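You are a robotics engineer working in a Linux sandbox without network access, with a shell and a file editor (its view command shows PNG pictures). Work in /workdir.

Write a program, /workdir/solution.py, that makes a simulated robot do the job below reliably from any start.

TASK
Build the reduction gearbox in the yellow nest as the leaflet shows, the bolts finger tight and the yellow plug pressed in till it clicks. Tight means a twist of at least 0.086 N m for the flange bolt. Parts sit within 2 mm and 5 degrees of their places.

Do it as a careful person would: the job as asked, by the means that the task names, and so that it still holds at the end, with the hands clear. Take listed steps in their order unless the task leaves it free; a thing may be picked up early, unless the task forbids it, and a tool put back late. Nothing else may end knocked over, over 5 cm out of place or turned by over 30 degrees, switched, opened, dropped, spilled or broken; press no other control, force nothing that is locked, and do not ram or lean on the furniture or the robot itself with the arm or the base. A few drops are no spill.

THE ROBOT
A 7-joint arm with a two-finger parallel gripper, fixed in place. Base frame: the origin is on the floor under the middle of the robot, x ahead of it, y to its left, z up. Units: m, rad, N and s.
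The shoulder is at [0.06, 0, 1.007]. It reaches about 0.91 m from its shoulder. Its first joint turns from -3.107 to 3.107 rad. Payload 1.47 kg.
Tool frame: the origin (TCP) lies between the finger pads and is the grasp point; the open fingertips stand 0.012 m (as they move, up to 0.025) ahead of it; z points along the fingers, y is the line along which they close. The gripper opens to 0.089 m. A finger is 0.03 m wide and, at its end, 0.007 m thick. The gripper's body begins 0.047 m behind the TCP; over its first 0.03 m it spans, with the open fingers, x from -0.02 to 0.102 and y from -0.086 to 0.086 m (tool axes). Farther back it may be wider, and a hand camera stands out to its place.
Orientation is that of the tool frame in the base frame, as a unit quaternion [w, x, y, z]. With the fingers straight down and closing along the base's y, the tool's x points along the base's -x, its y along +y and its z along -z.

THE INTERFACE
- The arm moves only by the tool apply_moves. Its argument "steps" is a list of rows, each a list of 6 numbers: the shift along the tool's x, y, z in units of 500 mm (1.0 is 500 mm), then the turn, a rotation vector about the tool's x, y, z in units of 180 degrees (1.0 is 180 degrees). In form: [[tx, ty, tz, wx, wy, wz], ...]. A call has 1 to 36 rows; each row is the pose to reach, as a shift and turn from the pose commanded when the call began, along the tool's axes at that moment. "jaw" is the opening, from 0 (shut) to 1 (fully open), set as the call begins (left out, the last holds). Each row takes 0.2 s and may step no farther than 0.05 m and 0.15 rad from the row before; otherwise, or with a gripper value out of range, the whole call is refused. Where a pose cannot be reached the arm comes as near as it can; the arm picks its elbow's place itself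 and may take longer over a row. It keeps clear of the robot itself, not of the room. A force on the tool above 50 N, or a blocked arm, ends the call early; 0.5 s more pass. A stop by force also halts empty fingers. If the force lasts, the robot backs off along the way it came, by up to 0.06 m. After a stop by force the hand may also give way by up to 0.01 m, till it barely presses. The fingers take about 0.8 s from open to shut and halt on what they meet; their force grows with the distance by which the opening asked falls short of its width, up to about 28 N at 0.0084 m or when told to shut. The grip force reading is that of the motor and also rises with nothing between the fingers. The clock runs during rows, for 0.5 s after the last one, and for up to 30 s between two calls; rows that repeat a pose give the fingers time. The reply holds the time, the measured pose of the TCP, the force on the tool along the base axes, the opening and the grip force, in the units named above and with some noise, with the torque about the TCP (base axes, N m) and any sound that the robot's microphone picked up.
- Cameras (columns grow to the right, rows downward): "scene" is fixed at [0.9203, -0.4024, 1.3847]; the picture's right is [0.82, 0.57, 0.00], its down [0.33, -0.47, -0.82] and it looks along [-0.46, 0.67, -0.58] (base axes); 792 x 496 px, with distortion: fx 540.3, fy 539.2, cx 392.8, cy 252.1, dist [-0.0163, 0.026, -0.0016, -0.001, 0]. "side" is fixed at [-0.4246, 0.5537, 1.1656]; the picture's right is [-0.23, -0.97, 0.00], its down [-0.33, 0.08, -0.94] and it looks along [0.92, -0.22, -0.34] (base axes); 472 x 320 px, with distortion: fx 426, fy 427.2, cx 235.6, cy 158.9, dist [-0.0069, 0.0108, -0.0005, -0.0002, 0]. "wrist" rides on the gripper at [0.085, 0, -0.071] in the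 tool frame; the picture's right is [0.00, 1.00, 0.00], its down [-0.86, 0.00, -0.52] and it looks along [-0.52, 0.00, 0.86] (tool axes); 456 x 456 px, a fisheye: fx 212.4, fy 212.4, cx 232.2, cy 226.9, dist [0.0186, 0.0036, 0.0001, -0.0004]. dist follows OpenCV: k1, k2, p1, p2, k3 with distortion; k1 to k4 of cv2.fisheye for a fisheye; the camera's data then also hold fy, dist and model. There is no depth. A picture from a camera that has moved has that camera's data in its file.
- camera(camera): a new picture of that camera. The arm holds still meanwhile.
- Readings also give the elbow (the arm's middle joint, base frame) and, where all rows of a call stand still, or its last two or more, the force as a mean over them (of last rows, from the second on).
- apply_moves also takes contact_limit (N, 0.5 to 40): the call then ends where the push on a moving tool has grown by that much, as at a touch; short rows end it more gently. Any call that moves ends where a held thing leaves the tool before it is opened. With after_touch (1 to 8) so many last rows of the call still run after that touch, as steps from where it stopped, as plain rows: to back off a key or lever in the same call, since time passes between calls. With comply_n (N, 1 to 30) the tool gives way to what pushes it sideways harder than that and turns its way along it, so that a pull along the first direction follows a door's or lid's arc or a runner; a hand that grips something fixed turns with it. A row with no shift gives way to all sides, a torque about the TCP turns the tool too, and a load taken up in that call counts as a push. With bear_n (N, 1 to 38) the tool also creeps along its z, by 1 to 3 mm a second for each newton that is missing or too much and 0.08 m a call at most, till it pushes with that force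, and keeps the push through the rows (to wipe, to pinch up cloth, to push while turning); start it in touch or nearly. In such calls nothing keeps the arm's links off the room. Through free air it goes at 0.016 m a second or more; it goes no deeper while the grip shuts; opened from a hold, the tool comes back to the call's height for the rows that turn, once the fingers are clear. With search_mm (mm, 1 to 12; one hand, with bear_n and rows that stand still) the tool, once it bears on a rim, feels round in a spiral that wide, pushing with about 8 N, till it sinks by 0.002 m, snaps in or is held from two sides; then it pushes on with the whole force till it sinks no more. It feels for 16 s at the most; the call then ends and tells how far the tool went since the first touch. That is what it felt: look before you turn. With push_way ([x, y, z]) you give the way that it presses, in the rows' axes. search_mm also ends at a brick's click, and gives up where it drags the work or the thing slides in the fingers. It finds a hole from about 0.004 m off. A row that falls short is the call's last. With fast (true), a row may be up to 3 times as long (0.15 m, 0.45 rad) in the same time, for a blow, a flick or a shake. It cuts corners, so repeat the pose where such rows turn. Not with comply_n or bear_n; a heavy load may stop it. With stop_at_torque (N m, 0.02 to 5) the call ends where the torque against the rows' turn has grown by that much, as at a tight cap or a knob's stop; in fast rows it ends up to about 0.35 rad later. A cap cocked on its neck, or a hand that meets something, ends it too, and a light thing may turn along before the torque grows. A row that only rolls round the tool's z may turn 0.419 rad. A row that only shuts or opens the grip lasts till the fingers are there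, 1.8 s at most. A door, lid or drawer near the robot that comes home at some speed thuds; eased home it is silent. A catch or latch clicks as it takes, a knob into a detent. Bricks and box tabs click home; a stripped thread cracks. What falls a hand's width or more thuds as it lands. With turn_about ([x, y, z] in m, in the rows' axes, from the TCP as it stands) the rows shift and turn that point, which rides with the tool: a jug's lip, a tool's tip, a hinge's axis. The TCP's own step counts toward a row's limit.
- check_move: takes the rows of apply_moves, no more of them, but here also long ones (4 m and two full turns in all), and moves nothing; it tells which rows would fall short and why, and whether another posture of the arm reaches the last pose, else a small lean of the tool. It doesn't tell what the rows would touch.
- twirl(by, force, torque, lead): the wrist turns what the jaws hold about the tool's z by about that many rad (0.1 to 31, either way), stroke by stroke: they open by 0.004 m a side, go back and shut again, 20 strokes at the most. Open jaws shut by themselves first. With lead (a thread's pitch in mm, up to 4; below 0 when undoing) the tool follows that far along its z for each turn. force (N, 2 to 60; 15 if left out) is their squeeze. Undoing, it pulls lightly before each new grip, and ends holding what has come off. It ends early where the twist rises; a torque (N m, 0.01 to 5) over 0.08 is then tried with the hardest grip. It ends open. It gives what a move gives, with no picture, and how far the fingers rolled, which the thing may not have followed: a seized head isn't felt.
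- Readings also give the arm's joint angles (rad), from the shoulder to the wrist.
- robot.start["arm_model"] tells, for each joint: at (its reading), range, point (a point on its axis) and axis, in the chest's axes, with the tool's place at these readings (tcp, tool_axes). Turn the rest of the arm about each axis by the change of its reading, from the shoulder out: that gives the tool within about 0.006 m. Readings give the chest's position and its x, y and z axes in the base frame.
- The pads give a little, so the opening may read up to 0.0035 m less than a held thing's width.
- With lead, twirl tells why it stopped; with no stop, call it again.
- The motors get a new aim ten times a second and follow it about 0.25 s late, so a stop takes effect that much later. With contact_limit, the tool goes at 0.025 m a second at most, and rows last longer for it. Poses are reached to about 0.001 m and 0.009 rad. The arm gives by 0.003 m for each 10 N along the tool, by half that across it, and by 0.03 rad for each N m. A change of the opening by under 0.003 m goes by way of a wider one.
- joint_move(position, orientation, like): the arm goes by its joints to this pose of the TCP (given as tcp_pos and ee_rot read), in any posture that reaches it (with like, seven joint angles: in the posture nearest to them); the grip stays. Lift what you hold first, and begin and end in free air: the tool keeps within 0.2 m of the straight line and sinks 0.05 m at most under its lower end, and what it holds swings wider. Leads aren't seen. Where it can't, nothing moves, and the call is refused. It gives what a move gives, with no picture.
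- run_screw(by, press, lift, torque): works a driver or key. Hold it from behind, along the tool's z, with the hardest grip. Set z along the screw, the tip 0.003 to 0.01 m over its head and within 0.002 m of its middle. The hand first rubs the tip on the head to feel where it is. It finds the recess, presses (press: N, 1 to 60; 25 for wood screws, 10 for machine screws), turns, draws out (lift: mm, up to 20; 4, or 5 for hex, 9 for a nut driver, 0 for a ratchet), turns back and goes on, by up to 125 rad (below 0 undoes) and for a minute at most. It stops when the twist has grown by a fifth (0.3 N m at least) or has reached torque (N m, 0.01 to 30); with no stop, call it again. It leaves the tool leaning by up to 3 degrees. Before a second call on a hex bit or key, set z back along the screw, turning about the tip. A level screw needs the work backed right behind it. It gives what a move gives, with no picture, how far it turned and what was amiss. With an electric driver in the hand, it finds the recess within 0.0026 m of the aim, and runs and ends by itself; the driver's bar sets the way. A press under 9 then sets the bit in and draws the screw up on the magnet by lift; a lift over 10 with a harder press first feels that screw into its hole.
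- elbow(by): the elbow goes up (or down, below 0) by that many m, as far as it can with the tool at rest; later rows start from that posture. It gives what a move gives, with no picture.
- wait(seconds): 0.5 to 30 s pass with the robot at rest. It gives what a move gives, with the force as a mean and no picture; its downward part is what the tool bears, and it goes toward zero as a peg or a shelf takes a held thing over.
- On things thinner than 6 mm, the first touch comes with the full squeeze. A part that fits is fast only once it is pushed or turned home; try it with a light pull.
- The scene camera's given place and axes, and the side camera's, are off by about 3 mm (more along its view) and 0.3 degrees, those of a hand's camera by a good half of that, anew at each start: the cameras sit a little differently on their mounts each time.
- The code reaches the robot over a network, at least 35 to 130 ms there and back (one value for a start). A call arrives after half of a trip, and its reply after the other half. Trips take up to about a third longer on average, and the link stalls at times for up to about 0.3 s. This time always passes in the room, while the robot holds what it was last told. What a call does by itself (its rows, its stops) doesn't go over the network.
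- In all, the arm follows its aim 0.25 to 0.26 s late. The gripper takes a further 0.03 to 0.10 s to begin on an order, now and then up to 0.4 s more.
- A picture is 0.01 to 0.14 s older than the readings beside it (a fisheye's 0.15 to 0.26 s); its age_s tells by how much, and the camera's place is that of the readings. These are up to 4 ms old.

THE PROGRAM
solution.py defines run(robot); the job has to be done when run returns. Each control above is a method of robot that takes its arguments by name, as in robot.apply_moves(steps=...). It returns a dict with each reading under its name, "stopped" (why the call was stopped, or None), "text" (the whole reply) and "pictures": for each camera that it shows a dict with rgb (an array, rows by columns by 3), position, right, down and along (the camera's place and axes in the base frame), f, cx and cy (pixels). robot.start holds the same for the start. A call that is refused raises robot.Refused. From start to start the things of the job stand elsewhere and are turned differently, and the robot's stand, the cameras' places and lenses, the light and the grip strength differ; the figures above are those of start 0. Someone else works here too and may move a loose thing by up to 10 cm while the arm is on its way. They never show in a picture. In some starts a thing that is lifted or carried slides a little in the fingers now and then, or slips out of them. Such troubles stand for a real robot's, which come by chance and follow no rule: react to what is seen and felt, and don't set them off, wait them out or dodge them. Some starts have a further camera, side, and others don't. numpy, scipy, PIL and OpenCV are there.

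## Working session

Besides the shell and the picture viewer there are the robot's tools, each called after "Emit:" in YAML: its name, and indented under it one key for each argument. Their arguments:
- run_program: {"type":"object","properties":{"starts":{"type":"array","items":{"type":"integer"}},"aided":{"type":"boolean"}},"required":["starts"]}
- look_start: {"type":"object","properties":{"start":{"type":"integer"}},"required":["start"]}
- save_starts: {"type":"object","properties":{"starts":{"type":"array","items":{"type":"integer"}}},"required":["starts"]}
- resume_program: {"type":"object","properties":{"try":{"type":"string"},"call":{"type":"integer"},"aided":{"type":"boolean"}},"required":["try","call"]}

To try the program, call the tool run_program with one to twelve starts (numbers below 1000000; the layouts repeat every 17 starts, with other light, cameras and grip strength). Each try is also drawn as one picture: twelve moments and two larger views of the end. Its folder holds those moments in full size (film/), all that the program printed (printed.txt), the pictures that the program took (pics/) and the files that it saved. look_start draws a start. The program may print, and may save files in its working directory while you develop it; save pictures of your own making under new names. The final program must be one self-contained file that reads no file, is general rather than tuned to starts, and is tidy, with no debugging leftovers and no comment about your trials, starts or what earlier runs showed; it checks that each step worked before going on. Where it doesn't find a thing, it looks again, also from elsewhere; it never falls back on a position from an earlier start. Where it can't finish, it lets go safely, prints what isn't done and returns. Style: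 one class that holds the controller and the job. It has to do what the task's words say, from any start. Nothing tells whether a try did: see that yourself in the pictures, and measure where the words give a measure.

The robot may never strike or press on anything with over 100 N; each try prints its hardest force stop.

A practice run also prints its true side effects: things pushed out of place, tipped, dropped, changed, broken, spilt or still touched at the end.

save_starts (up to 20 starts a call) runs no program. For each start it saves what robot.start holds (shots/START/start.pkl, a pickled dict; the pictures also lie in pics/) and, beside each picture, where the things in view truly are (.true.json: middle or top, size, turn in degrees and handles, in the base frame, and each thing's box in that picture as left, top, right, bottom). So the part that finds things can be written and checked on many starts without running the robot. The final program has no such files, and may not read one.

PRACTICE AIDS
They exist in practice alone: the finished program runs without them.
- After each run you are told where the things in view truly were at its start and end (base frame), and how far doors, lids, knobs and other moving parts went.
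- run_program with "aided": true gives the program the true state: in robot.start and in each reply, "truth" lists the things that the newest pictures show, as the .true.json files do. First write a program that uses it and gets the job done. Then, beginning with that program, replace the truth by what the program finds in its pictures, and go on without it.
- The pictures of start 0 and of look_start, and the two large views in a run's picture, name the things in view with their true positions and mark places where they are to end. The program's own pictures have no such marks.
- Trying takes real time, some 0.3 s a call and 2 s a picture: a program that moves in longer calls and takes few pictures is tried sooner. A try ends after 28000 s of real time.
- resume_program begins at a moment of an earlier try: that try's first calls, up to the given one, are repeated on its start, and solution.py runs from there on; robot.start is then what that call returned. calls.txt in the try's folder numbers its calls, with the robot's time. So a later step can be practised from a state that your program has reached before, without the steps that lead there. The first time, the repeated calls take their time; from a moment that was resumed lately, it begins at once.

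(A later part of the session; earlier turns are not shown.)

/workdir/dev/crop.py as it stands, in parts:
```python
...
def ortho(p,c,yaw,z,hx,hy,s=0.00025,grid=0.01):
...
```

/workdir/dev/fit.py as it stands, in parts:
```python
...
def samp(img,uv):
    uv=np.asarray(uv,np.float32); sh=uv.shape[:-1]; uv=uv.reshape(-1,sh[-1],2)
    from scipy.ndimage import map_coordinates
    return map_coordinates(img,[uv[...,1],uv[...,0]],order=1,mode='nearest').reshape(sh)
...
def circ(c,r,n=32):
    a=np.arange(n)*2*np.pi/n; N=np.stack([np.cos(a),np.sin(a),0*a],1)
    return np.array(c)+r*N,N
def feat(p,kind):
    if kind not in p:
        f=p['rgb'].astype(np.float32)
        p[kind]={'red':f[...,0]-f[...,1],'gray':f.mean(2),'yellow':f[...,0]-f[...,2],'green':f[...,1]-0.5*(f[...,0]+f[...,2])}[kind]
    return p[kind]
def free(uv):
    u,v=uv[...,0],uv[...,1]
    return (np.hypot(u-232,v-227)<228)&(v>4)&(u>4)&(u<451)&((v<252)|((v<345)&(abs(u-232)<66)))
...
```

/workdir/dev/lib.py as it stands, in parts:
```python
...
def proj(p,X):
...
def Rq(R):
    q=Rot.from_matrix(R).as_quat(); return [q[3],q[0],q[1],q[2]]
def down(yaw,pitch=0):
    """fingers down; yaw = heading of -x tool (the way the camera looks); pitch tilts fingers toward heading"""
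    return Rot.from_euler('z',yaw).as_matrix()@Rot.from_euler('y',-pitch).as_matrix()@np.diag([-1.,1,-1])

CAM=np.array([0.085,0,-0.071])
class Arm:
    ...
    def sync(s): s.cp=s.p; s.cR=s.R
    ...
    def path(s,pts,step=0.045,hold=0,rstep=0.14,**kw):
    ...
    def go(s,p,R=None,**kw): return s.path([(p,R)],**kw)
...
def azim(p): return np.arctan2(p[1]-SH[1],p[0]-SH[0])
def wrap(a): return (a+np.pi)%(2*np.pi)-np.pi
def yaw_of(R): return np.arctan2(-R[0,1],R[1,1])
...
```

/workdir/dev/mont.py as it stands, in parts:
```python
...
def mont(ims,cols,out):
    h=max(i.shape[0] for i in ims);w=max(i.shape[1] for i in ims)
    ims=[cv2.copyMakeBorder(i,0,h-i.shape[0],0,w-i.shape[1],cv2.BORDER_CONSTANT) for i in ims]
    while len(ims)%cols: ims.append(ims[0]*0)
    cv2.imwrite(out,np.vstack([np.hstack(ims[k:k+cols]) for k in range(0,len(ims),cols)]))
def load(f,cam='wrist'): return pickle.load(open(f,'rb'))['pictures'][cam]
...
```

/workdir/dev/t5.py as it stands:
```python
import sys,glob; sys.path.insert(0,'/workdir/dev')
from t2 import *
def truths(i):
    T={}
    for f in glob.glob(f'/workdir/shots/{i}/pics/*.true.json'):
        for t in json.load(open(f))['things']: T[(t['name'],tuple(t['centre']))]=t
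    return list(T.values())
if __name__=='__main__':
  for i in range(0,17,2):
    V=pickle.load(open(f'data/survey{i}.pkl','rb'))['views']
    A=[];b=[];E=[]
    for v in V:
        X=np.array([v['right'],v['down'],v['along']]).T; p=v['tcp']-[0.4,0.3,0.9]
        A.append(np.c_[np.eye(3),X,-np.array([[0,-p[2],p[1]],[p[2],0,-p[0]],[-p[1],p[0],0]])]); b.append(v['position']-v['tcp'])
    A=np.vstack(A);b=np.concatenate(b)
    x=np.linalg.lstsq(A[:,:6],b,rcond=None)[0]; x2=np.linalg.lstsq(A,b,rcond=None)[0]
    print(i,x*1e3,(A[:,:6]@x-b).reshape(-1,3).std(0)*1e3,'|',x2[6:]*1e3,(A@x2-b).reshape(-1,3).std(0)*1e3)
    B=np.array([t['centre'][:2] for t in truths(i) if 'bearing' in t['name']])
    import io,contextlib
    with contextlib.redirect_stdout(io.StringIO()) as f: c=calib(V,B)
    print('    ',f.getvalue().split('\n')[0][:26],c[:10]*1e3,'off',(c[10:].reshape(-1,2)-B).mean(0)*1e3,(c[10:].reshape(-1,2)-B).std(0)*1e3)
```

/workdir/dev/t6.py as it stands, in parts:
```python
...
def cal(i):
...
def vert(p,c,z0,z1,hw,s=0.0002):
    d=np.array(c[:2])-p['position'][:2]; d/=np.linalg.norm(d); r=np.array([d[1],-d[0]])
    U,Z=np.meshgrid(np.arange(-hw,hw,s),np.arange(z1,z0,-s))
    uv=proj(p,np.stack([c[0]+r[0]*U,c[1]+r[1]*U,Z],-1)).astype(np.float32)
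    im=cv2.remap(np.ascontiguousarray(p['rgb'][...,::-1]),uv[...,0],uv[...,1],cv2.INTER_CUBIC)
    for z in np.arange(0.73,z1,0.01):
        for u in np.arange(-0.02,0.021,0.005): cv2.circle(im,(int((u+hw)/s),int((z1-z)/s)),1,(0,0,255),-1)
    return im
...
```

```bash
cd /workdir; python -c "
import sys; sys.path.insert(0,'dev')
from t5 import *
for i in (5,6,9,16):
  d=pickle.load(open(f'data/survey{i}.pkl','rb')); c,y=d['c'],d['yaw']; print(i,c,np.degrees(y))
  U=np.array([[np.cos(y),np.sin(y)],[-np.sin(y),np.cos(y)]])
  for t in sorted(truths(i),key=lambda t:t['name']): print('   ',t['name'],t['centre'],(U@(np.array(t['centre'][:2])-c)).round(3),t.get('size'),t.get('yaw'), round(np.hypot(t['centre'][0]-.06,t['centre'][1]),2))
print(t)
" | head -90
```

```text
5 [0.37 0.4 ] 315.0
    black dowel [0.432, 0.392, 0.753] [0.05 0.04] [0.012, 0.012, 0.022] 92.0 0.54
    black dowel [0.686, 0.233, 0.741] [0.34 0.1 ] [0.012, 0.012, 0.022] 120.0 0.67
    brass spacer tube [0.409, 0.131, 0.739] [ 0.22 -0.16] [0.021, 0.021, 0.018] -135.0 0.37
    lower reducer case [0.131, 0.497, 0.743] [-0.24 -0.1 ] [0.159, 0.096, 0.026] -41.0 0.5
    plain drive shaft [0.611, 0.191, 0.784] [0.32 0.02] [0.021, 0.021, 0.088] -45.0 0.58
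    reducer cover [0.216, 0.597, 0.757] [-0.25  0.03] [0.158, 0.096, 0.054] -45.0 0.62
    reducer gear [0.022, 0.576, 0.736] [-0.37 -0.12] [0.049, 0.049, 0.012] 131.0 0.58
    reducer gear [0.092, 0.662, 0.736] [-0.38 -0.01] [0.049, 0.049, 0.012] -177.0 0.66
    sealed ball bearing [0.211, 0.358, 0.736] [-0.08 -0.14] [0.028, 0.028, 0.012] 105.0 0.39
    sealed ball bearing [0.266, 0.33, 0.736] [-0.02 -0.12] [0.028, 0.028, 0.012] 96.0 0.39
    sealed ball bearing [0.566, 0.325, 0.736] [0.19 0.09] [0.028, 0.028, 0.012] -70.0 0.6
    sealed ball bearing [0.572, 0.041, 0.736] [ 0.4  -0.11] [0.028, 0.028, 0.012] -12.0 0.51
    sealed ball bearing [0.47, 0.122, 0.736] [ 0.27 -0.13] [0.028, 0.028, 0.012] 130.0 0.43
    sealed ball bearing [0.351, 0.205, 0.736] [ 0.13 -0.15] [0.028, 0.028, 0.012] -20.0 0.36
    short layshaft [0.465, 0.459, 0.759] [0.03 0.11] [0.024, 0.024, 0.057] 61.0 0.61
    splined input shaft [0.322, 0.404, 0.786] [-0.04 -0.03] [0.024, 0.024, 0.088] 175.0 0.48
6 [0.37 0.32] 315.0
    black dowel [0.388, 0.179, 0.741] [ 0.11 -0.09] [0.012, 0.012, 0.022] 147.0 0.37
    black dowel [0.459, 0.104, 0.741] [ 0.21 -0.09] [0.012, 0.012, 0.022] 133.0 0.41
    brass spacer tube [0.351, 0.158, 0.739] [ 0.1  -0.13] [0.021, 0.021, 0.018] -114.0 0.33
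    lower reducer case [0.091, 0.415, 0.743] [-0.27 -0.13] [0.159, 0.096, 0.026] -58.0 0.42
    plain drive shaft [0.611, 0.12, 0.784] [0.31 0.03] [0.021, 0.021, 0.088] -45.0 0.56
    reducer cover [0.173, 0.525, 0.757] [-0.29  0.  ] [0.158, 0.096, 0.054] -48.0 0.54
    reducer gear [-0.005, 0.541, 0.736] [-0.42 -0.11] [0.049, 0.049, 0.012] -26.0 0.54
    reducer gear [0.067, 0.613, 0.736] [-0.42 -0.01] [0.049, 0.049, 0.012] 117.0 0.61
    sealed ball bearing [0.253, 0.254, 0.736] [-0.04 -0.13] [0.028, 0.028, 0.012] 57.0 0.32
    sealed ball bearing [0.539, -0.043, 0.736] [ 0.37 -0.14] [0.028, 0.028, 0.012] -99.0 0.48
    sealed ball bearing [0.482, 0.063, 0.736] [ 0.26 -0.1 ] [0.028, 0.028, 0.012] 160.0 0.43
    sealed ball bearing [0.533, 0.313, 0.736] [0.12 0.11] [0.028, 0.028, 0.012] 43.0 0.57
    sealed ball bearing [0.447, 0.023, 0.736] [ 0.26 -0.16] [0.028, 0.028, 0.012] -78.0 0.39
    sealed ball bearing [0.699, 0.043, 0.736] [0.43 0.04] [0.028, 0.028, 0.012] 102.0 0.64
    short layshaft [0.471, 0.318, 0.771] [0.07 0.07] [0.024, 0.024, 0.057] -43.0 0.52
    splined input shaft [0.546, 0.024, 0.774] [ 0.33 -0.09] [0.024, 0.024, 0.088] 7.0 0.49
9 [0.49 0.07] 270.0
    black dowel [0.325, -0.25, 0.741] [ 0.32 -0.17] [0.012, 0.012, 0.022] 8.0 0.36
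    black dowel [0.404, -0.029, 0.741] [ 0.1  -0.09] [0.012, 0.012, 0.022] -121.0 0.35
    brass spacer tube [0.399, 0.032, 0.739] [ 0.04 -0.1 ] [0.021, 0.021, 0.018] 139.0 0.34
    lower reducer case [0.472, 0.465, 0.743] [-0.4  -0.02] [0.159, 0.096, 0.026] -177.0 0.62
    plain drive shaft [0.517, -0.247, 0.784] [0.32 0.02] [0.021, 0.021, 0.088] -90.0 0.52
    reducer cover [0.511, 0.314, 0.757] [-0.25  0.02] [0.158, 0.096, 0.054] -91.0 0.55
    reducer gear [0.386, 0.236, 0.736] [-0.17 -0.11] [0.049, 0.049, 0.012] 85.0 0.4
    reducer gear [0.605, 0.379, 0.736] [-0.31  0.11] [0.049, 0.049, 0.012] 6.0 0.66
    sealed ball bearing [0.592, -0.179, 0.736] [0.25 0.1 ] [0.028, 0.028, 0.012] 116.0 0.56
    sealed ball bearing [0.544, 0.193, 0.736] [-0.12  0.05] [0.028, 0.028, 0.012] -158.0 0.52
    sealed ball bearing [0.635, -0.282, 0.736] [0.35 0.14] [0.028, 0.028, 0.012] 57.0 0.64
    sealed ball bearing [0.326, -0.293, 0.736] [ 0.36 -0.17] [0.028, 0.028, 0.012] -111.0 0.4
    sealed ball bearing [0.406, -0.321, 0.736] [ 0.39 -0.09] [0.028, 0.028, 0.012] 41.0 0.47
    sealed ball bearing [0.351, -0.14, 0.736] [ 0.21 -0.14] [0.028, 0.028, 0.012] 5.0 0.32
    short layshaft [0.372, -0.239, 0.759] [ 0.31 -0.12] [0.024, 0.024, 0.057] -37.0 0.39
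    splined input shaft [0.526, 0.107, 0.786] [-0.04  0.03] [0.024, 0.024, 0.088] -171.0 0.48
16 [0.43 0.32] 315.0
    black dowel [0.53, 0.36, 0.741] [0.04 0.1 ] [0.012, 0.012, 0.022] -103.0 0.59
    black dowel [0.46, 0.266, 0.753] [ 0.06 -0.02] [0.012, 0.012, 0.022] 23.0 0.48
    brass spacer tube [0.375, 0.184, 0.739] [ 0.06 -0.13] [0.021, 0.021, 0.018] -150.0 0.36
    lower reducer case [0.214, 0.425, 0.743] [-0.23 -0.08] [0.159, 0.096, 0.026] 129.0 0.45
    plain drive shaft [0.682, 0.12, 0.784] [0.32 0.04] [0.021, 0.021, 0.088] -45.0 0.63
    reducer cover [0.313, 0.525, 0.757] [-0.23  0.06] [0.158, 0.096, 0.054] 121.0 0.58
    reducer gear [0.094, 0.521, 0.736] [-0.38 -0.09] [0.049, 0.049, 0.012] -18.0 0.52
    reducer gear [0.181, 0.594, 0.736] [-0.37  0.02] [0.049, 0.049, 0.012] -86.0 0.61
    sealed ball bearing [0.397, 0.223, 0.736] [ 0.04 -0.09] [0.028, 0.028, 0.012] 43.0 0.4
    sealed ball bearing [0.646, 0.258, 0.736] [0.2  0.11] [0.028, 0.028, 0.012] 141.0 0.64
    sealed ball bearing [0.275, 0.283, 0.736] [-0.09 -0.13] [0.028, 0.028, 0.012] 151.0 0.36
    sealed ball bearing [0.336, 0.242, 0.736] [-0.01 -0.12] [0.028, 0.028, 0.012] 134.0 0.37
    sealed ball bearing [0.437, 0.178, 0.736] [ 0.1  -0.09] [0.028, 0.028, 0.012] -103.0 0.42
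    sealed ball bearing [0.587, 0.285, 0.736] [0.13 0.09] [0.028, 0.028, 0.012] 175.0 0.6
    short layshaft [0.581, 0.017, 0.759] [ 0.32 -0.11] [0.024, 0.024, 0.057] 134.0 0.52
    splined input shaft [0.739, 0.262, 0.774] [0.26 0.18] [0.024, 0.024, 0.088] -111.0 0.73
{'name': 'splined input shaft', 'centre': [0.739, 0.262, 0.774], 'size': [0.024, 0.024, 0.088], 'yaw': -111.0, 'tilt': 0, 'foot_top_z': [0.73, 0.817], 'box': [597, 254, 617, 294]}
```

```bash
cd /workdir; python -c "
import sys; sys.path.insert(0,'dev')
from t6 import *
f,V=cal(6)
d=pickle.load(open(f'data/survey6.pkl','rb')); c,y=d['c'],d['yaw']
acc=0;W=0
U,Vv=np.meshgrid(np.arange(-.5,.5,.0006),np.arange(.22,-.22,-.0006))
X=np.stack([c[0]+np.cos(y)*U-np.sin(y)*Vv,c[1]+np.sin(y)*U+np.cos(y)*Vv,0*U+.74],-1)
best=np.full(U.shape,9.);out=np.zeros(U.shape+(3,),np.uint8)
for p in V:
  uv=proj(p,X).astype(np.float32); im=cv2.remap(np.ascontiguousarray(p['rgb'][...,::-1]),uv[...,0],uv[...,1],cv2.INTER_CUBIC)
  dist=np.linalg.norm(X-p['position'],axis=-1)+9*~free(uv); m=dist<best; best[m]=dist[m]; out[m]=im[m]
cv2.imwrite('v/m.png',out); print(c,y)
"
```

```text
[0.37 0.32] 5.497787143782138
```

View /workdir/v/m.png

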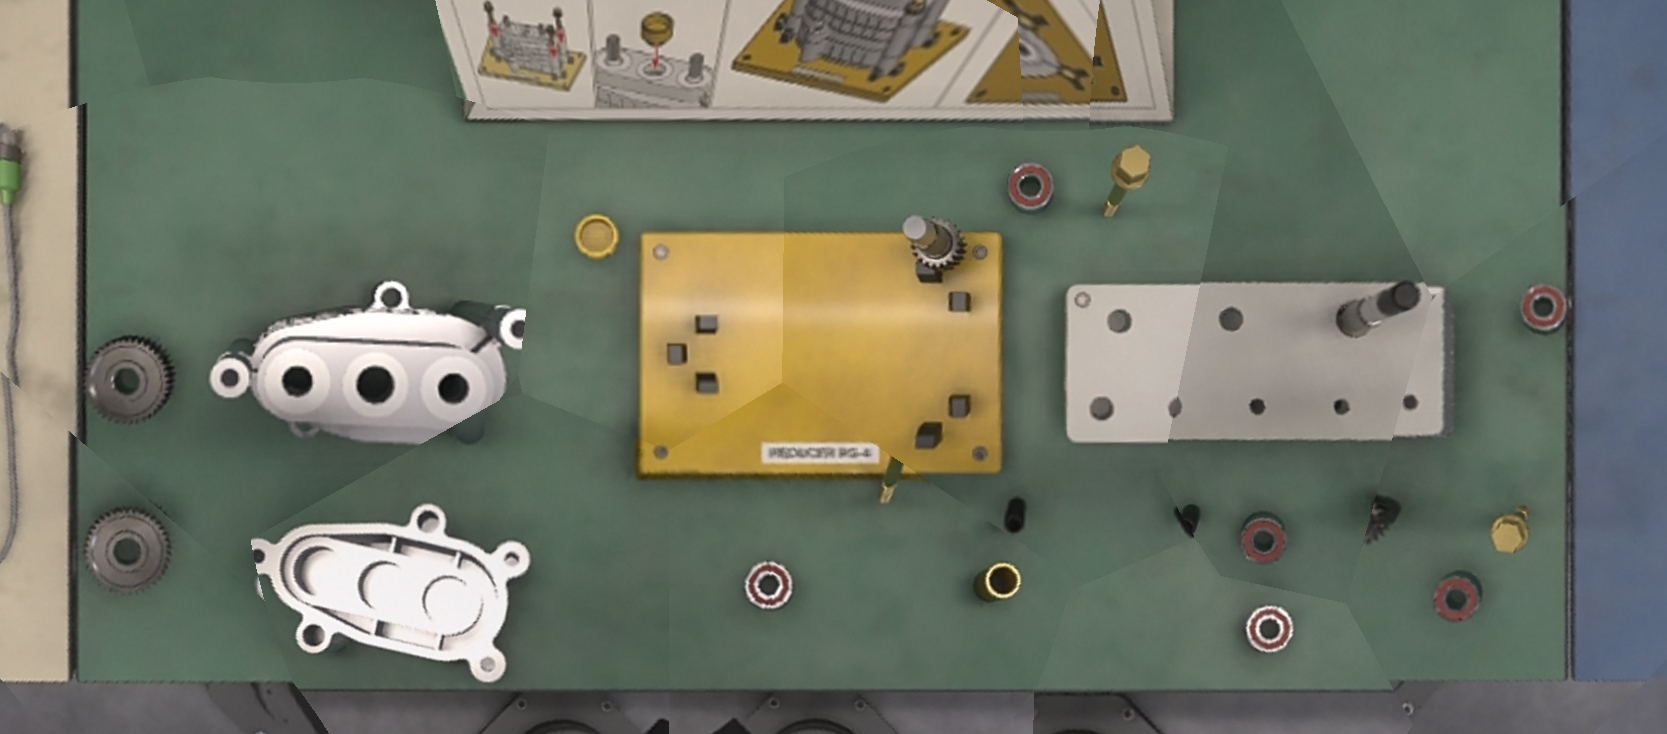

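```bash
cd /workdir; cat > dev/t7.py <<'E'
import sys; sys.path.insert(0,'/workdir/dev')
from t6 import *
def nestmodel(x,hx,hy,z=0.742):
    c,y=x[:2],x[2]; A=np.array([[np.cos(y),np.sin(y),0],[-np.sin(y),np.cos(y),0],[0,0,1]])
    M=[]; t=np.linspace(-.9,.9,24)
    for s in (1,-1):
        M.append((np.c_[t*hx,0*t+s*hy,0*t]@A+[*c,z],np.tile(s*A[1],(24,1)),'yellow',-1))
        M.append((np.c_[0*t+s*hx,t*hy,0*t]@A+[*c,z],np.tile(s*A[0],(24,1)),'yellow',-1))
    return M
def screws(x,sx,sy,r,z):
    c,y=x[:2],x[2]; A=np.array([[np.cos(y),np.sin(y),0],[-np.sin(y),np.cos(y),0],[0,0,1]])
    return [(*circ(np.array([a*sx,b*sy,0])@A+[*c,z],r,16),'yellow',1) for a in(1,-1) for b in (1,-1)]
def nestpose(i,V):
    d=pickle.load(open(f'data/survey{i}.pkl','rb')); x=np.r_[d['c'],d['yaw']]
    # coarse: grid search on screws
    best=None
    g=np.arange(-.024,.0241,.002); a=np.arange(8)*np.pi/4; N=np.c_[np.cos(a),np.sin(a),0*a]
    for dy in np.radians(np.arange(-3,3.1,1)):
        y=x[2]+dy;A=np.array([[np.cos(y),np.sin(y),0],[-np.sin(y),np.cos(y),0],[0,0,1]])
        S=np.array([[a*.0955,b*.06,0] for a in(1,-1) for b in (1,-1)])@A
        C=np.stack([*np.meshgrid(g+x[0],g+x[1]),np.full((len(g),)*2,.742)],-1).reshape(-1,1,1,3)+S[None,:,None]
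        sc=0
        for p in V:
            o=proj(p,C+.008*N);n=proj(p,C+.002*N)
            sc=sc+((samp(feat(p,'yellow'),o).min(-1)-samp(feat(p,'yellow'),n).mean(-1)).clip(0)*free(o).all(-1)).sum(-1)
        k=sc.argmax()
        if best is None or sc[k]>best[0]: best=(sc[k],np.r_[C[k,:,0,:2].mean(0),y])
    V2=[p for p in V if np.linalg.norm(p['position'][:2]-x[:2])<0.25]
    x,sg,_=fit(lambda x:screws(x,*x[3:7]),np.r_[best[1],.0955,.06,.0045,.7425],V2,cam=np.zeros(9),verbose=False)
    return x
if __name__=='__main__':
  for i in (6,9,11,12,16,10):
    f,V=cal(i); x=nestpose(i,V); print(i,x[:2]*1e3,np.degrees(x[2]),x[3:]*1e3)
    if i==6:
        cv2.imwrite('v/m.png',np.vstack([ortho(V[k],x[:2],x[2],z,.115,.055,0.00015,0.01) for k,z in ((5,.754),(6,.754))]))
E
python dev/t7.py
```

```text
6 [373.46 330.69] 314.9329581617645 [ 96.05  59.97   4.12 741.44]
9 [498.24  70.34] 270.0006079636259 [ 96.05  59.99   4.14 742.44]
11 [498.23 170.24] 269.915208001877 [ 96.02  59.95   3.99 741.32]
12 [338.17 366.35] 314.929103279047 [ 95.98  59.91   4.07 742.39]
16 [444.34 330.28] 314.9677648467181 [ 96.11  60.02   4.07 741.33]
10 [373.39 401.92] 314.93000910413394 [ 95.99  59.94   4.03 742.5 ]
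```

View /workdir/v/m.png

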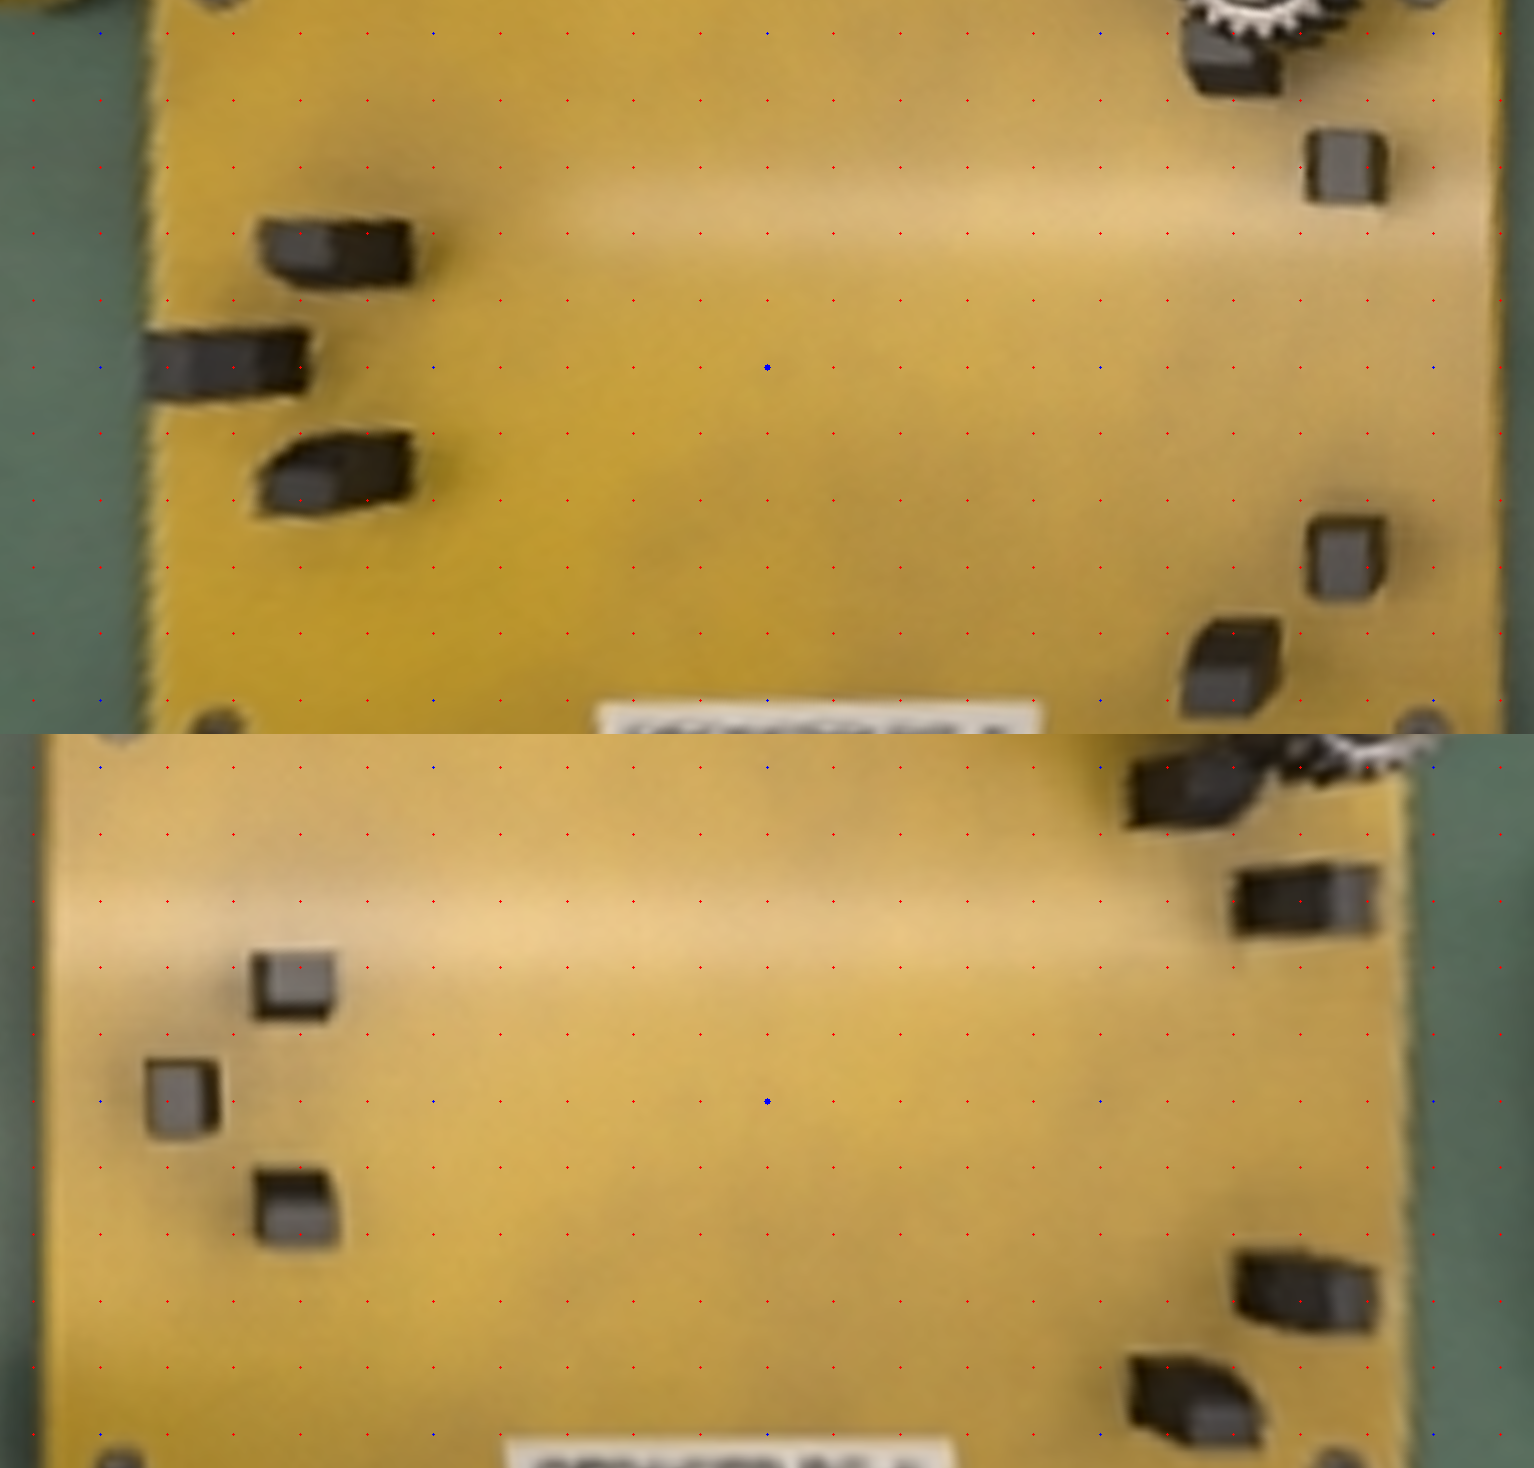

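```bash
cd /workdir; cat > dev/t8.py <<'E'
import sys; sys.path.insert(0,'/workdir/dev')
from t7 import *
f,V=cal(6); c=np.array([.37346,.33069]); y=np.radians(315)
A=np.array([[np.cos(y),np.sin(y)],[-np.sin(y),np.cos(y)]])
d=pickle.load(open(f'data/survey6.pkl','rb')); c0=d['c']
def px(a,b): return c0+np.array([-.5+a*.0006,.22-b*.0006])@A
ims=[]
for nm,P in (('b1',px(1107,215)),('b2',px(885,503)),('b3',px(1524,508)),('plug',px(597,236))):
    D=[(np.linalg.norm(p['position'][:2]-P),k) for k,p in enumerate(V) if free(proj(p,np.array([[*P,.73],[*P,.82]]))).all()]
    D=[x for x in sorted(D) if x[0]>0.09][:5]; print(nm,P,D)
    for dd,k in D: ims.append(lab(vert(V[k],P,0.72,0.83 ,0.025,0.00025),f'{nm} {k} {dd:.2f}'))
mont(ims,10,'v/m.png')
E
python dev/t8.py
```

```text
b1 [0.55 0.27] [(np.float64(0.19888219317441583), 4)]
b2 [0.34 0.24] [(np.float64(0.09434489177757716), 9), (np.float64(0.1471886644620673), 5), (np.float64(0.20377202724037347), 10), (np.float64(0.24915189274719407), 1)]
b3 [ 0.61 -0.03] [(np.float64(0.1521144337842522), 4), (np.float64(0.18416844649166053), 3)]
plug [0.33 0.47] [(np.float64(0.30479757274514874), 0)]
```

View /workdir/v/m.png

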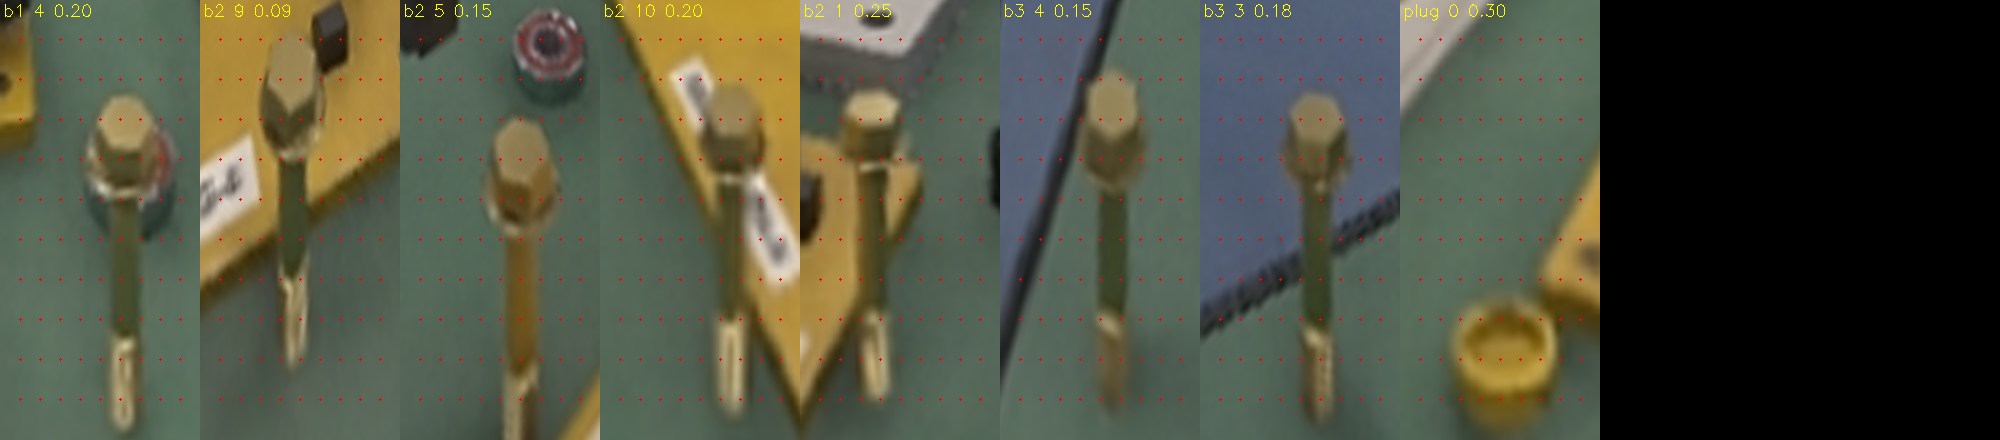

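```bash
cd /workdir; python -c "
import pickle
d=pickle.load(open('shots/6/start.pkl','rb'))
print(d.keys()); 
import json; print(json.dumps(d['arm_model']))
"; cat runs/006_start6/calls.txt | head -12
```

```text
dict_keys(['stopped', 'text', 'clock', 'tcp_pos', 'ee_rot', 'wrist_force', 'ft_torque', 'width', 'gripper_force', 'joint angles', 'elbow', 'chest position', 'chest axes', 'pictures', 'arm_model'])
{"at": [0.73391, -0.09756, -0.00733, 2.07659, -0.00087, 1.16256, -2.41449], "range": [[-3.05433, 3.05433], [-2.02458, 2.05949], [-3.05433, 3.05433], [-0.05236, 3.15905], [-3.05433, 3.05433], [-1.65806, 3.10669], [-3.05433, 3.05433]], "point": [[0.06, 0.0, 0.0], [0.06, 0.0, 0.0], [0.0388, -0.0191, 0.2916], [0.0779, 0.0156, 0.2967], [0.3358, 0.2449, 0.2319], [0.3358, 0.2449, 0.2319], [0.3926, 0.2954, 0.1349]], "axis": [[0.0, 0.0, 1.0], [-0.6697, 0.7426, 0.0], [-0.0723, -0.0652, 0.9952], [-0.6643, 0.7475, 0.0007], [0.6859, 0.6099, -0.3969], [-0.6645, 0.7473, -0.0001], [0.0001, 0.0, -1.0]], "slides": [false, false, false, false, false, false, false], "tcp": [0.3926, 0.2954, -0.0149], "tool_axes": [[-1.0, 0.0002, -0.0001], [0.0002, 1.0, 0.0], [0.0001, 0.0, -1.0]]}
1 3.4 s apply_moves
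2 3.4 s camera
3 6.0 s apply_moves
4 6.0 s camera
5 8.6 s apply_moves
6 8.7 s camera
7 11.4 s apply_moves
8 11.5 s camera
9 15.9 s apply_moves
10 15.9 s camera
11 18.5 s apply_moves
12 18.5 s camera
```

```bash
cd /workdir; cat > dev/t9.py <<'E'
import sys; sys.path.insert(0,'/workdir/dev')
from t7 import *
HOLES=np.array([[-.070,0],[.068,.030],[.068,-.030]]); DOW=np.array([[.018,.040],[-.030,-.036]])
def frame(x): y=x[2]; return np.array([[np.cos(y),np.sin(y),0],[-np.sin(y),np.cos(y),0],[0,0,1]])
def casem(x,z=0.756):
    A=frame(x); o=np.r_[x[:2],z]
    return [(*circ(np.r_[h,0]@A+o,.0039,16),'gray',1) for h in HOLES]+[(*circ(np.r_[h,0]@A+o,.0061,16),'gray',1) for h in DOW]
def covm(x,z=0.784):
    A=frame(x); o=np.r_[x[:2],z]
    return [(*circ(np.r_[h,0]@A+o,.0044,16),'gray',1) for h in HOLES]+[(*circ(np.r_[u,0,0]@A+o,r,24),'gray',1) for u,r in((-.0375,.0072),(0,.009),(.0375,.0072))]
def pose(i,V,name,m):
    t=[t for t in truths(i) if name in t['name']][0]; x=np.r_[t['centre'][:2],np.radians(t['yaw'])]
    V2=sorted(V,key=lambda p:np.linalg.norm(p['position'][:2]-x[:2]))[:4]
    x2,sg,_=fit(m,x,V2,cam=np.zeros(9),verbose=False); return x2,V2
if __name__=='__main__':
  ims=[]
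  for i in (6,16):
    f,V=cal(i)
    x,V2=pose(i,V,'case',casem); print(x*1e3,np.degrees(x[2])); ims.append(ortho(V2[0],x[:2],x[2],.756,.09,.06,0.0002))
    x,V2=pose(i,V,'cover',covm); print(x*1e3,np.degrees(x[2])); ims.append(ortho(V2[0],x[:2],x[2],.784,.09,.06,0.0002))
  mont(ims,2,'v/m.png')
E
python dev/t9.py
```

```text
[   89.97   413.27 -1010.96] -57.923597286963975
[ 172.69  522.87 -832.28] -47.68634579325481
[ 214.63  426.35 2257.74] 129.3592205667573
[ 314.59  526.85 2119.26] 121.42453841681407
```

View /workdir/v/m.png

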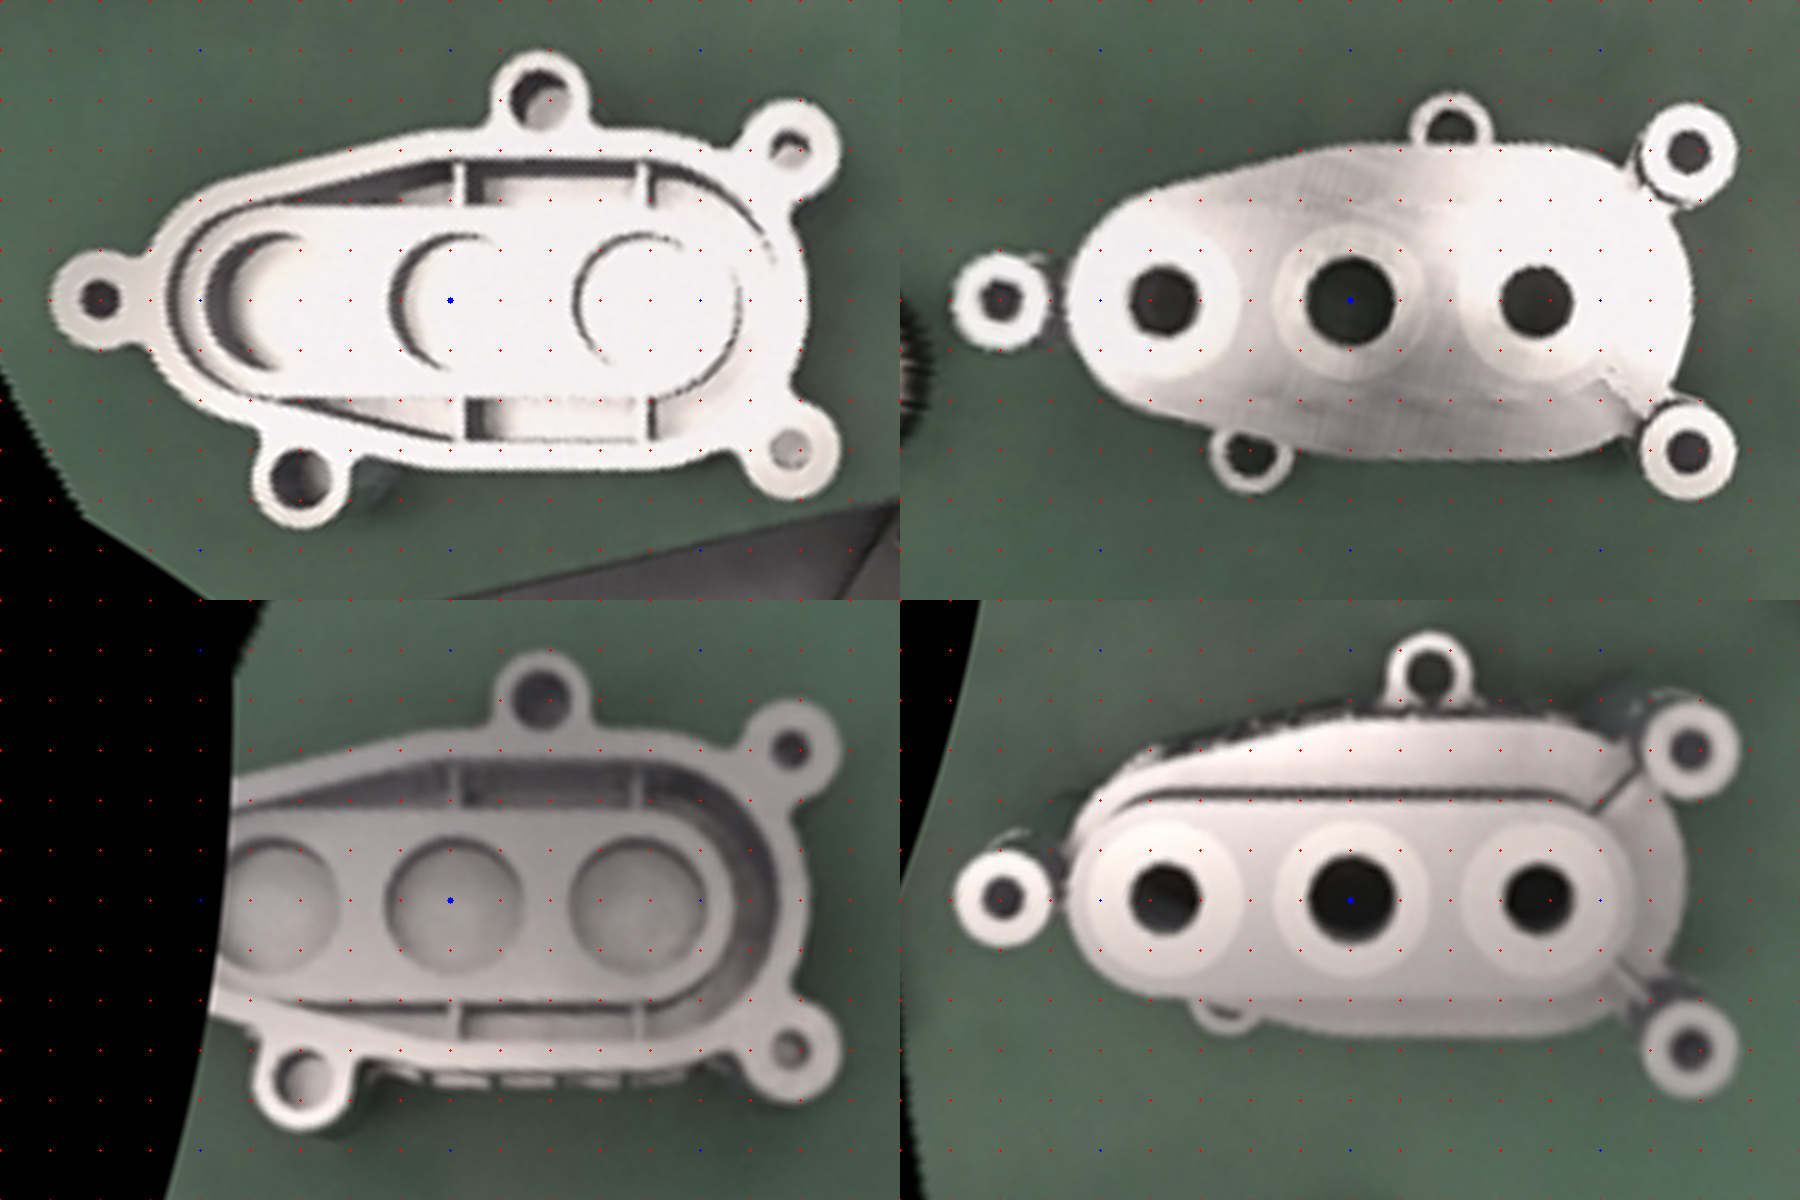

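```bash
cd /workdir; cat > dev/ex.py <<'E'
import sys,time; sys.path.insert(0,'/workdir/dev')
from lib import *
np.set_printoptions(suppress=True,precision=3,linewidth=170)
MODEL=pickle.load(open('/workdir/shots/6/start.pkl','rb'))['arm_model']
def fk(q):
    m=MODEL;R=np.eye(3);t=np.zeros(3);ax=[];pt=[]
    for a,p,d in zip(np.array(m['axis']),np.array(m['point']),np.array(q)-m['at']):
        ax.append(R@a);pt.append(R@p+t)
        r=Rot.from_rotvec(a/np.linalg.norm(a)*d).as_matrix(); t=t+R@(p-r@p); R=R@r
    return R@m['tcp']+t+[0,0,1.007],R@np.array(m['tool_axes']).T,np.array(ax),np.array(pt)+[0,0,1.007]
def ik(p,R):
    az=azim(p-0.15*R[:,2]); q=np.array([az,0.4,0,1.6,0,1.1,wrap(az-yaw_of(R)+np.pi)]); k=[0,1,3,4,5,6]
    for _ in range(40):
        P,Q,ax,pt=fk(q); e=np.r_[p-P,0.3*Rot.from_matrix(R@Q.T).as_rotvec()]
        if np.linalg.norm(e)<3e-4: break
        J=np.c_[np.cross(ax,P-pt),0.3*ax].T[:,k]
        d=np.linalg.solve(J.T@J+1e-4*np.eye(6),J.T@e); q[k]+=d*min(1,0.4/abs(d).max())
    q[6]=wrap(q[6]); return q,np.linalg.norm(e)
def tip(w): return 0.012+np.sqrt(.055**2-(.035465-(.089-w)/2)**2)-.042039
class X(Arm):
    def jm(s,p,R):
        q,e=ik(np.array(p),R); s.last=s.r.joint_move(position=list(map(float,p)),orientation=list(map(float,Rq(R))),like=list(map(float,q)))
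        s.cp=np.array(p,float);s.cR=R; return q
    def jaw(s,w,n=1): s.last=s.r.apply_moves(steps=[[0]*6]*n,jaw=float(np.clip(w/0.089,0,1))); return s.last
    def raw(s,n=1,**kw):
        s.last=s.r.apply_moves(steps=[[0]*6]*n,**kw); s.sync(); return s.last
    def tx(s): print('   ',s.last['text'].replace('\n',' | ')[:700])
    def extra(s):
        keys=('clock','tcp_pos','ee_rot','wrist_force','ft_torque','width','gripper_force','joint angles','elbow','chest','mean force')
        return ' | '.join(l for l in s.last['text'].split('\n') if not l.startswith(keys))
    def say(s,tag=''):
        l=s.last; e=Rot.from_matrix(s.R@s.cR.T).as_rotvec()
        print(tag,'t%.1f'%l['clock'],'p',(s.p*1e3).round(1),'e',((s.p-s.cp)*1e3).round(1),(e*1e3).round(0),'F',l['wrist_force'],'w%.1f'%(l['width']*1e3),'g',l['gripper_force'],s.extra())
    def snap(s,name,cam='wrist'):
        r=s.r.camera(camera=cam); r['pictures'][cam]['tcp']=s.p; r['pictures'][cam]['R']=s.R; pickle.dump(r,open(name+'.pkl','wb'))
NEST=np.array([.37346,.33069]); NY=np.radians(-45)
def W(u,v,z,o=NEST,y=NY): return np.array([o[0]+u*np.cos(y)-v*np.sin(y),o[1]+u*np.sin(y)+v*np.cos(y),z])
def head(p,yaw,period=np.pi):
    """heading closest to the natural one"""
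    nat=azim(p)+np.pi; return nat+(yaw-nat+period/2)%period-period/2
E
cat > solution.py <<'E'
import sys; sys.path.insert(0,'/workdir/dev')
from ex import *
def run(robot):
    a=X(robot)
    co=np.array([.08997,.41327]); cy=np.radians(-57.92)
    g=W(.018,.0077,0.730+.010+tip(.0835),co,cy); h=head(g,cy); R=down(h)
    print(a.jm(g+[0,0,.12],R)); a.say('jm'); print(a.last['joint angles'])
    a.go(g+[0,0,.03],hold=3); a.say('above'); a.snap('c0')
    a.go(g,step=.01,hold=2,contact_limit=8); a.say('down')
    a.jaw(0); a.say('shut')
    a.go(g+[0,0,.1],hold=4); a.say('lift'); a.snap('c1'); print(a.last.get('mean force'),a.last['ft_torque'])
    t=W(.018,.0077,g[2]+.012); R2=down(h-cy+NY)
    print(a.jm(t+[0,0,.09],R2)); a.say('jm')
    a.go(t+[0,0,.024],hold=4); a.say('above'); a.snap('c2')
    a.go(t-[0,0,.003],step=.005,contact_limit=6); a.say('in')
    a.raw(4); a.say('rest');a.snap('c3')
    a.jaw(1); a.say('open')
    a.go(t+[0,0,.1],hold=4); a.snap('c4')
    # close looks at a bolt and the plug
    for nm,P in (('bolt',np.array([.344,.243,.775])),('plug',np.array([.331,.470,.737]))):
        for k,(hd,pit,dist) in enumerate(((1.9 if nm=='bolt' else 2.6,0,.13),(2.9,0,.11))):
            R=down(hd); d=R@np.array([-.45,0,.89]); p=P-d*(dist+.06)-R@CAM
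            a.jm(p,R); a.raw(3); a.say(nm); a.snap(f'{nm}{k}')
E
python -c "
import sys; sys.path.insert(0,'dev')
from ex import *
print(ik(np.array([0.3929, 0.2952, 0.992]),down(0)))
import t8
" | cut -c1-100; python - <<'E'
import sys; sys.path.insert(0,'/workdir/dev')
import numpy as np,pickle
d=pickle.load(open(f'/workdir/data/survey6.pkl','rb')); c0=d['c']; y=np.radians(315)
A=np.array([[np.cos(y),np.sin(y)],[-np.sin(y),np.cos(y)]])
for a,b in ((1107,215),(885,503),(1524,508),(597,236)): print(c0+np.array([-.5+a*.0006,.22-b*.0006])@A)
E
```

```text
(array([ 0.725, -0.097,  0.   ,  2.077, -0.   ,  1.162, -2.416]), np.float64(2.4282045291669265e-05)
b1 [0.55 0.27] [(np.float64(0.19888219317441583), 4)]
b2 [0.34 0.24] [(np.float64(0.09434489177757716), 9), (np.float64(0.1471886644620673), 5), (np.float
b3 [ 0.61 -0.03] [(np.float64(0.1521144337842522), 4), (np.float64(0.18416844649166053), 3)]
plug [0.33 0.47] [(np.float64(0.30479757274514874), 0)]
[0.55345377 0.26723991]
[0.3370791  0.23923848]
[ 0.60606252 -0.03398758]
[0.32816955 0.47470504]
```

```bash
cd /workdir; sed -i 's/\[.344,.243,.775\]/[.338,.240,.775]/; s/\[.331,.470,.737\]/[.328,.4747,.745]/' solution.py
```

```text
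(no output)
```

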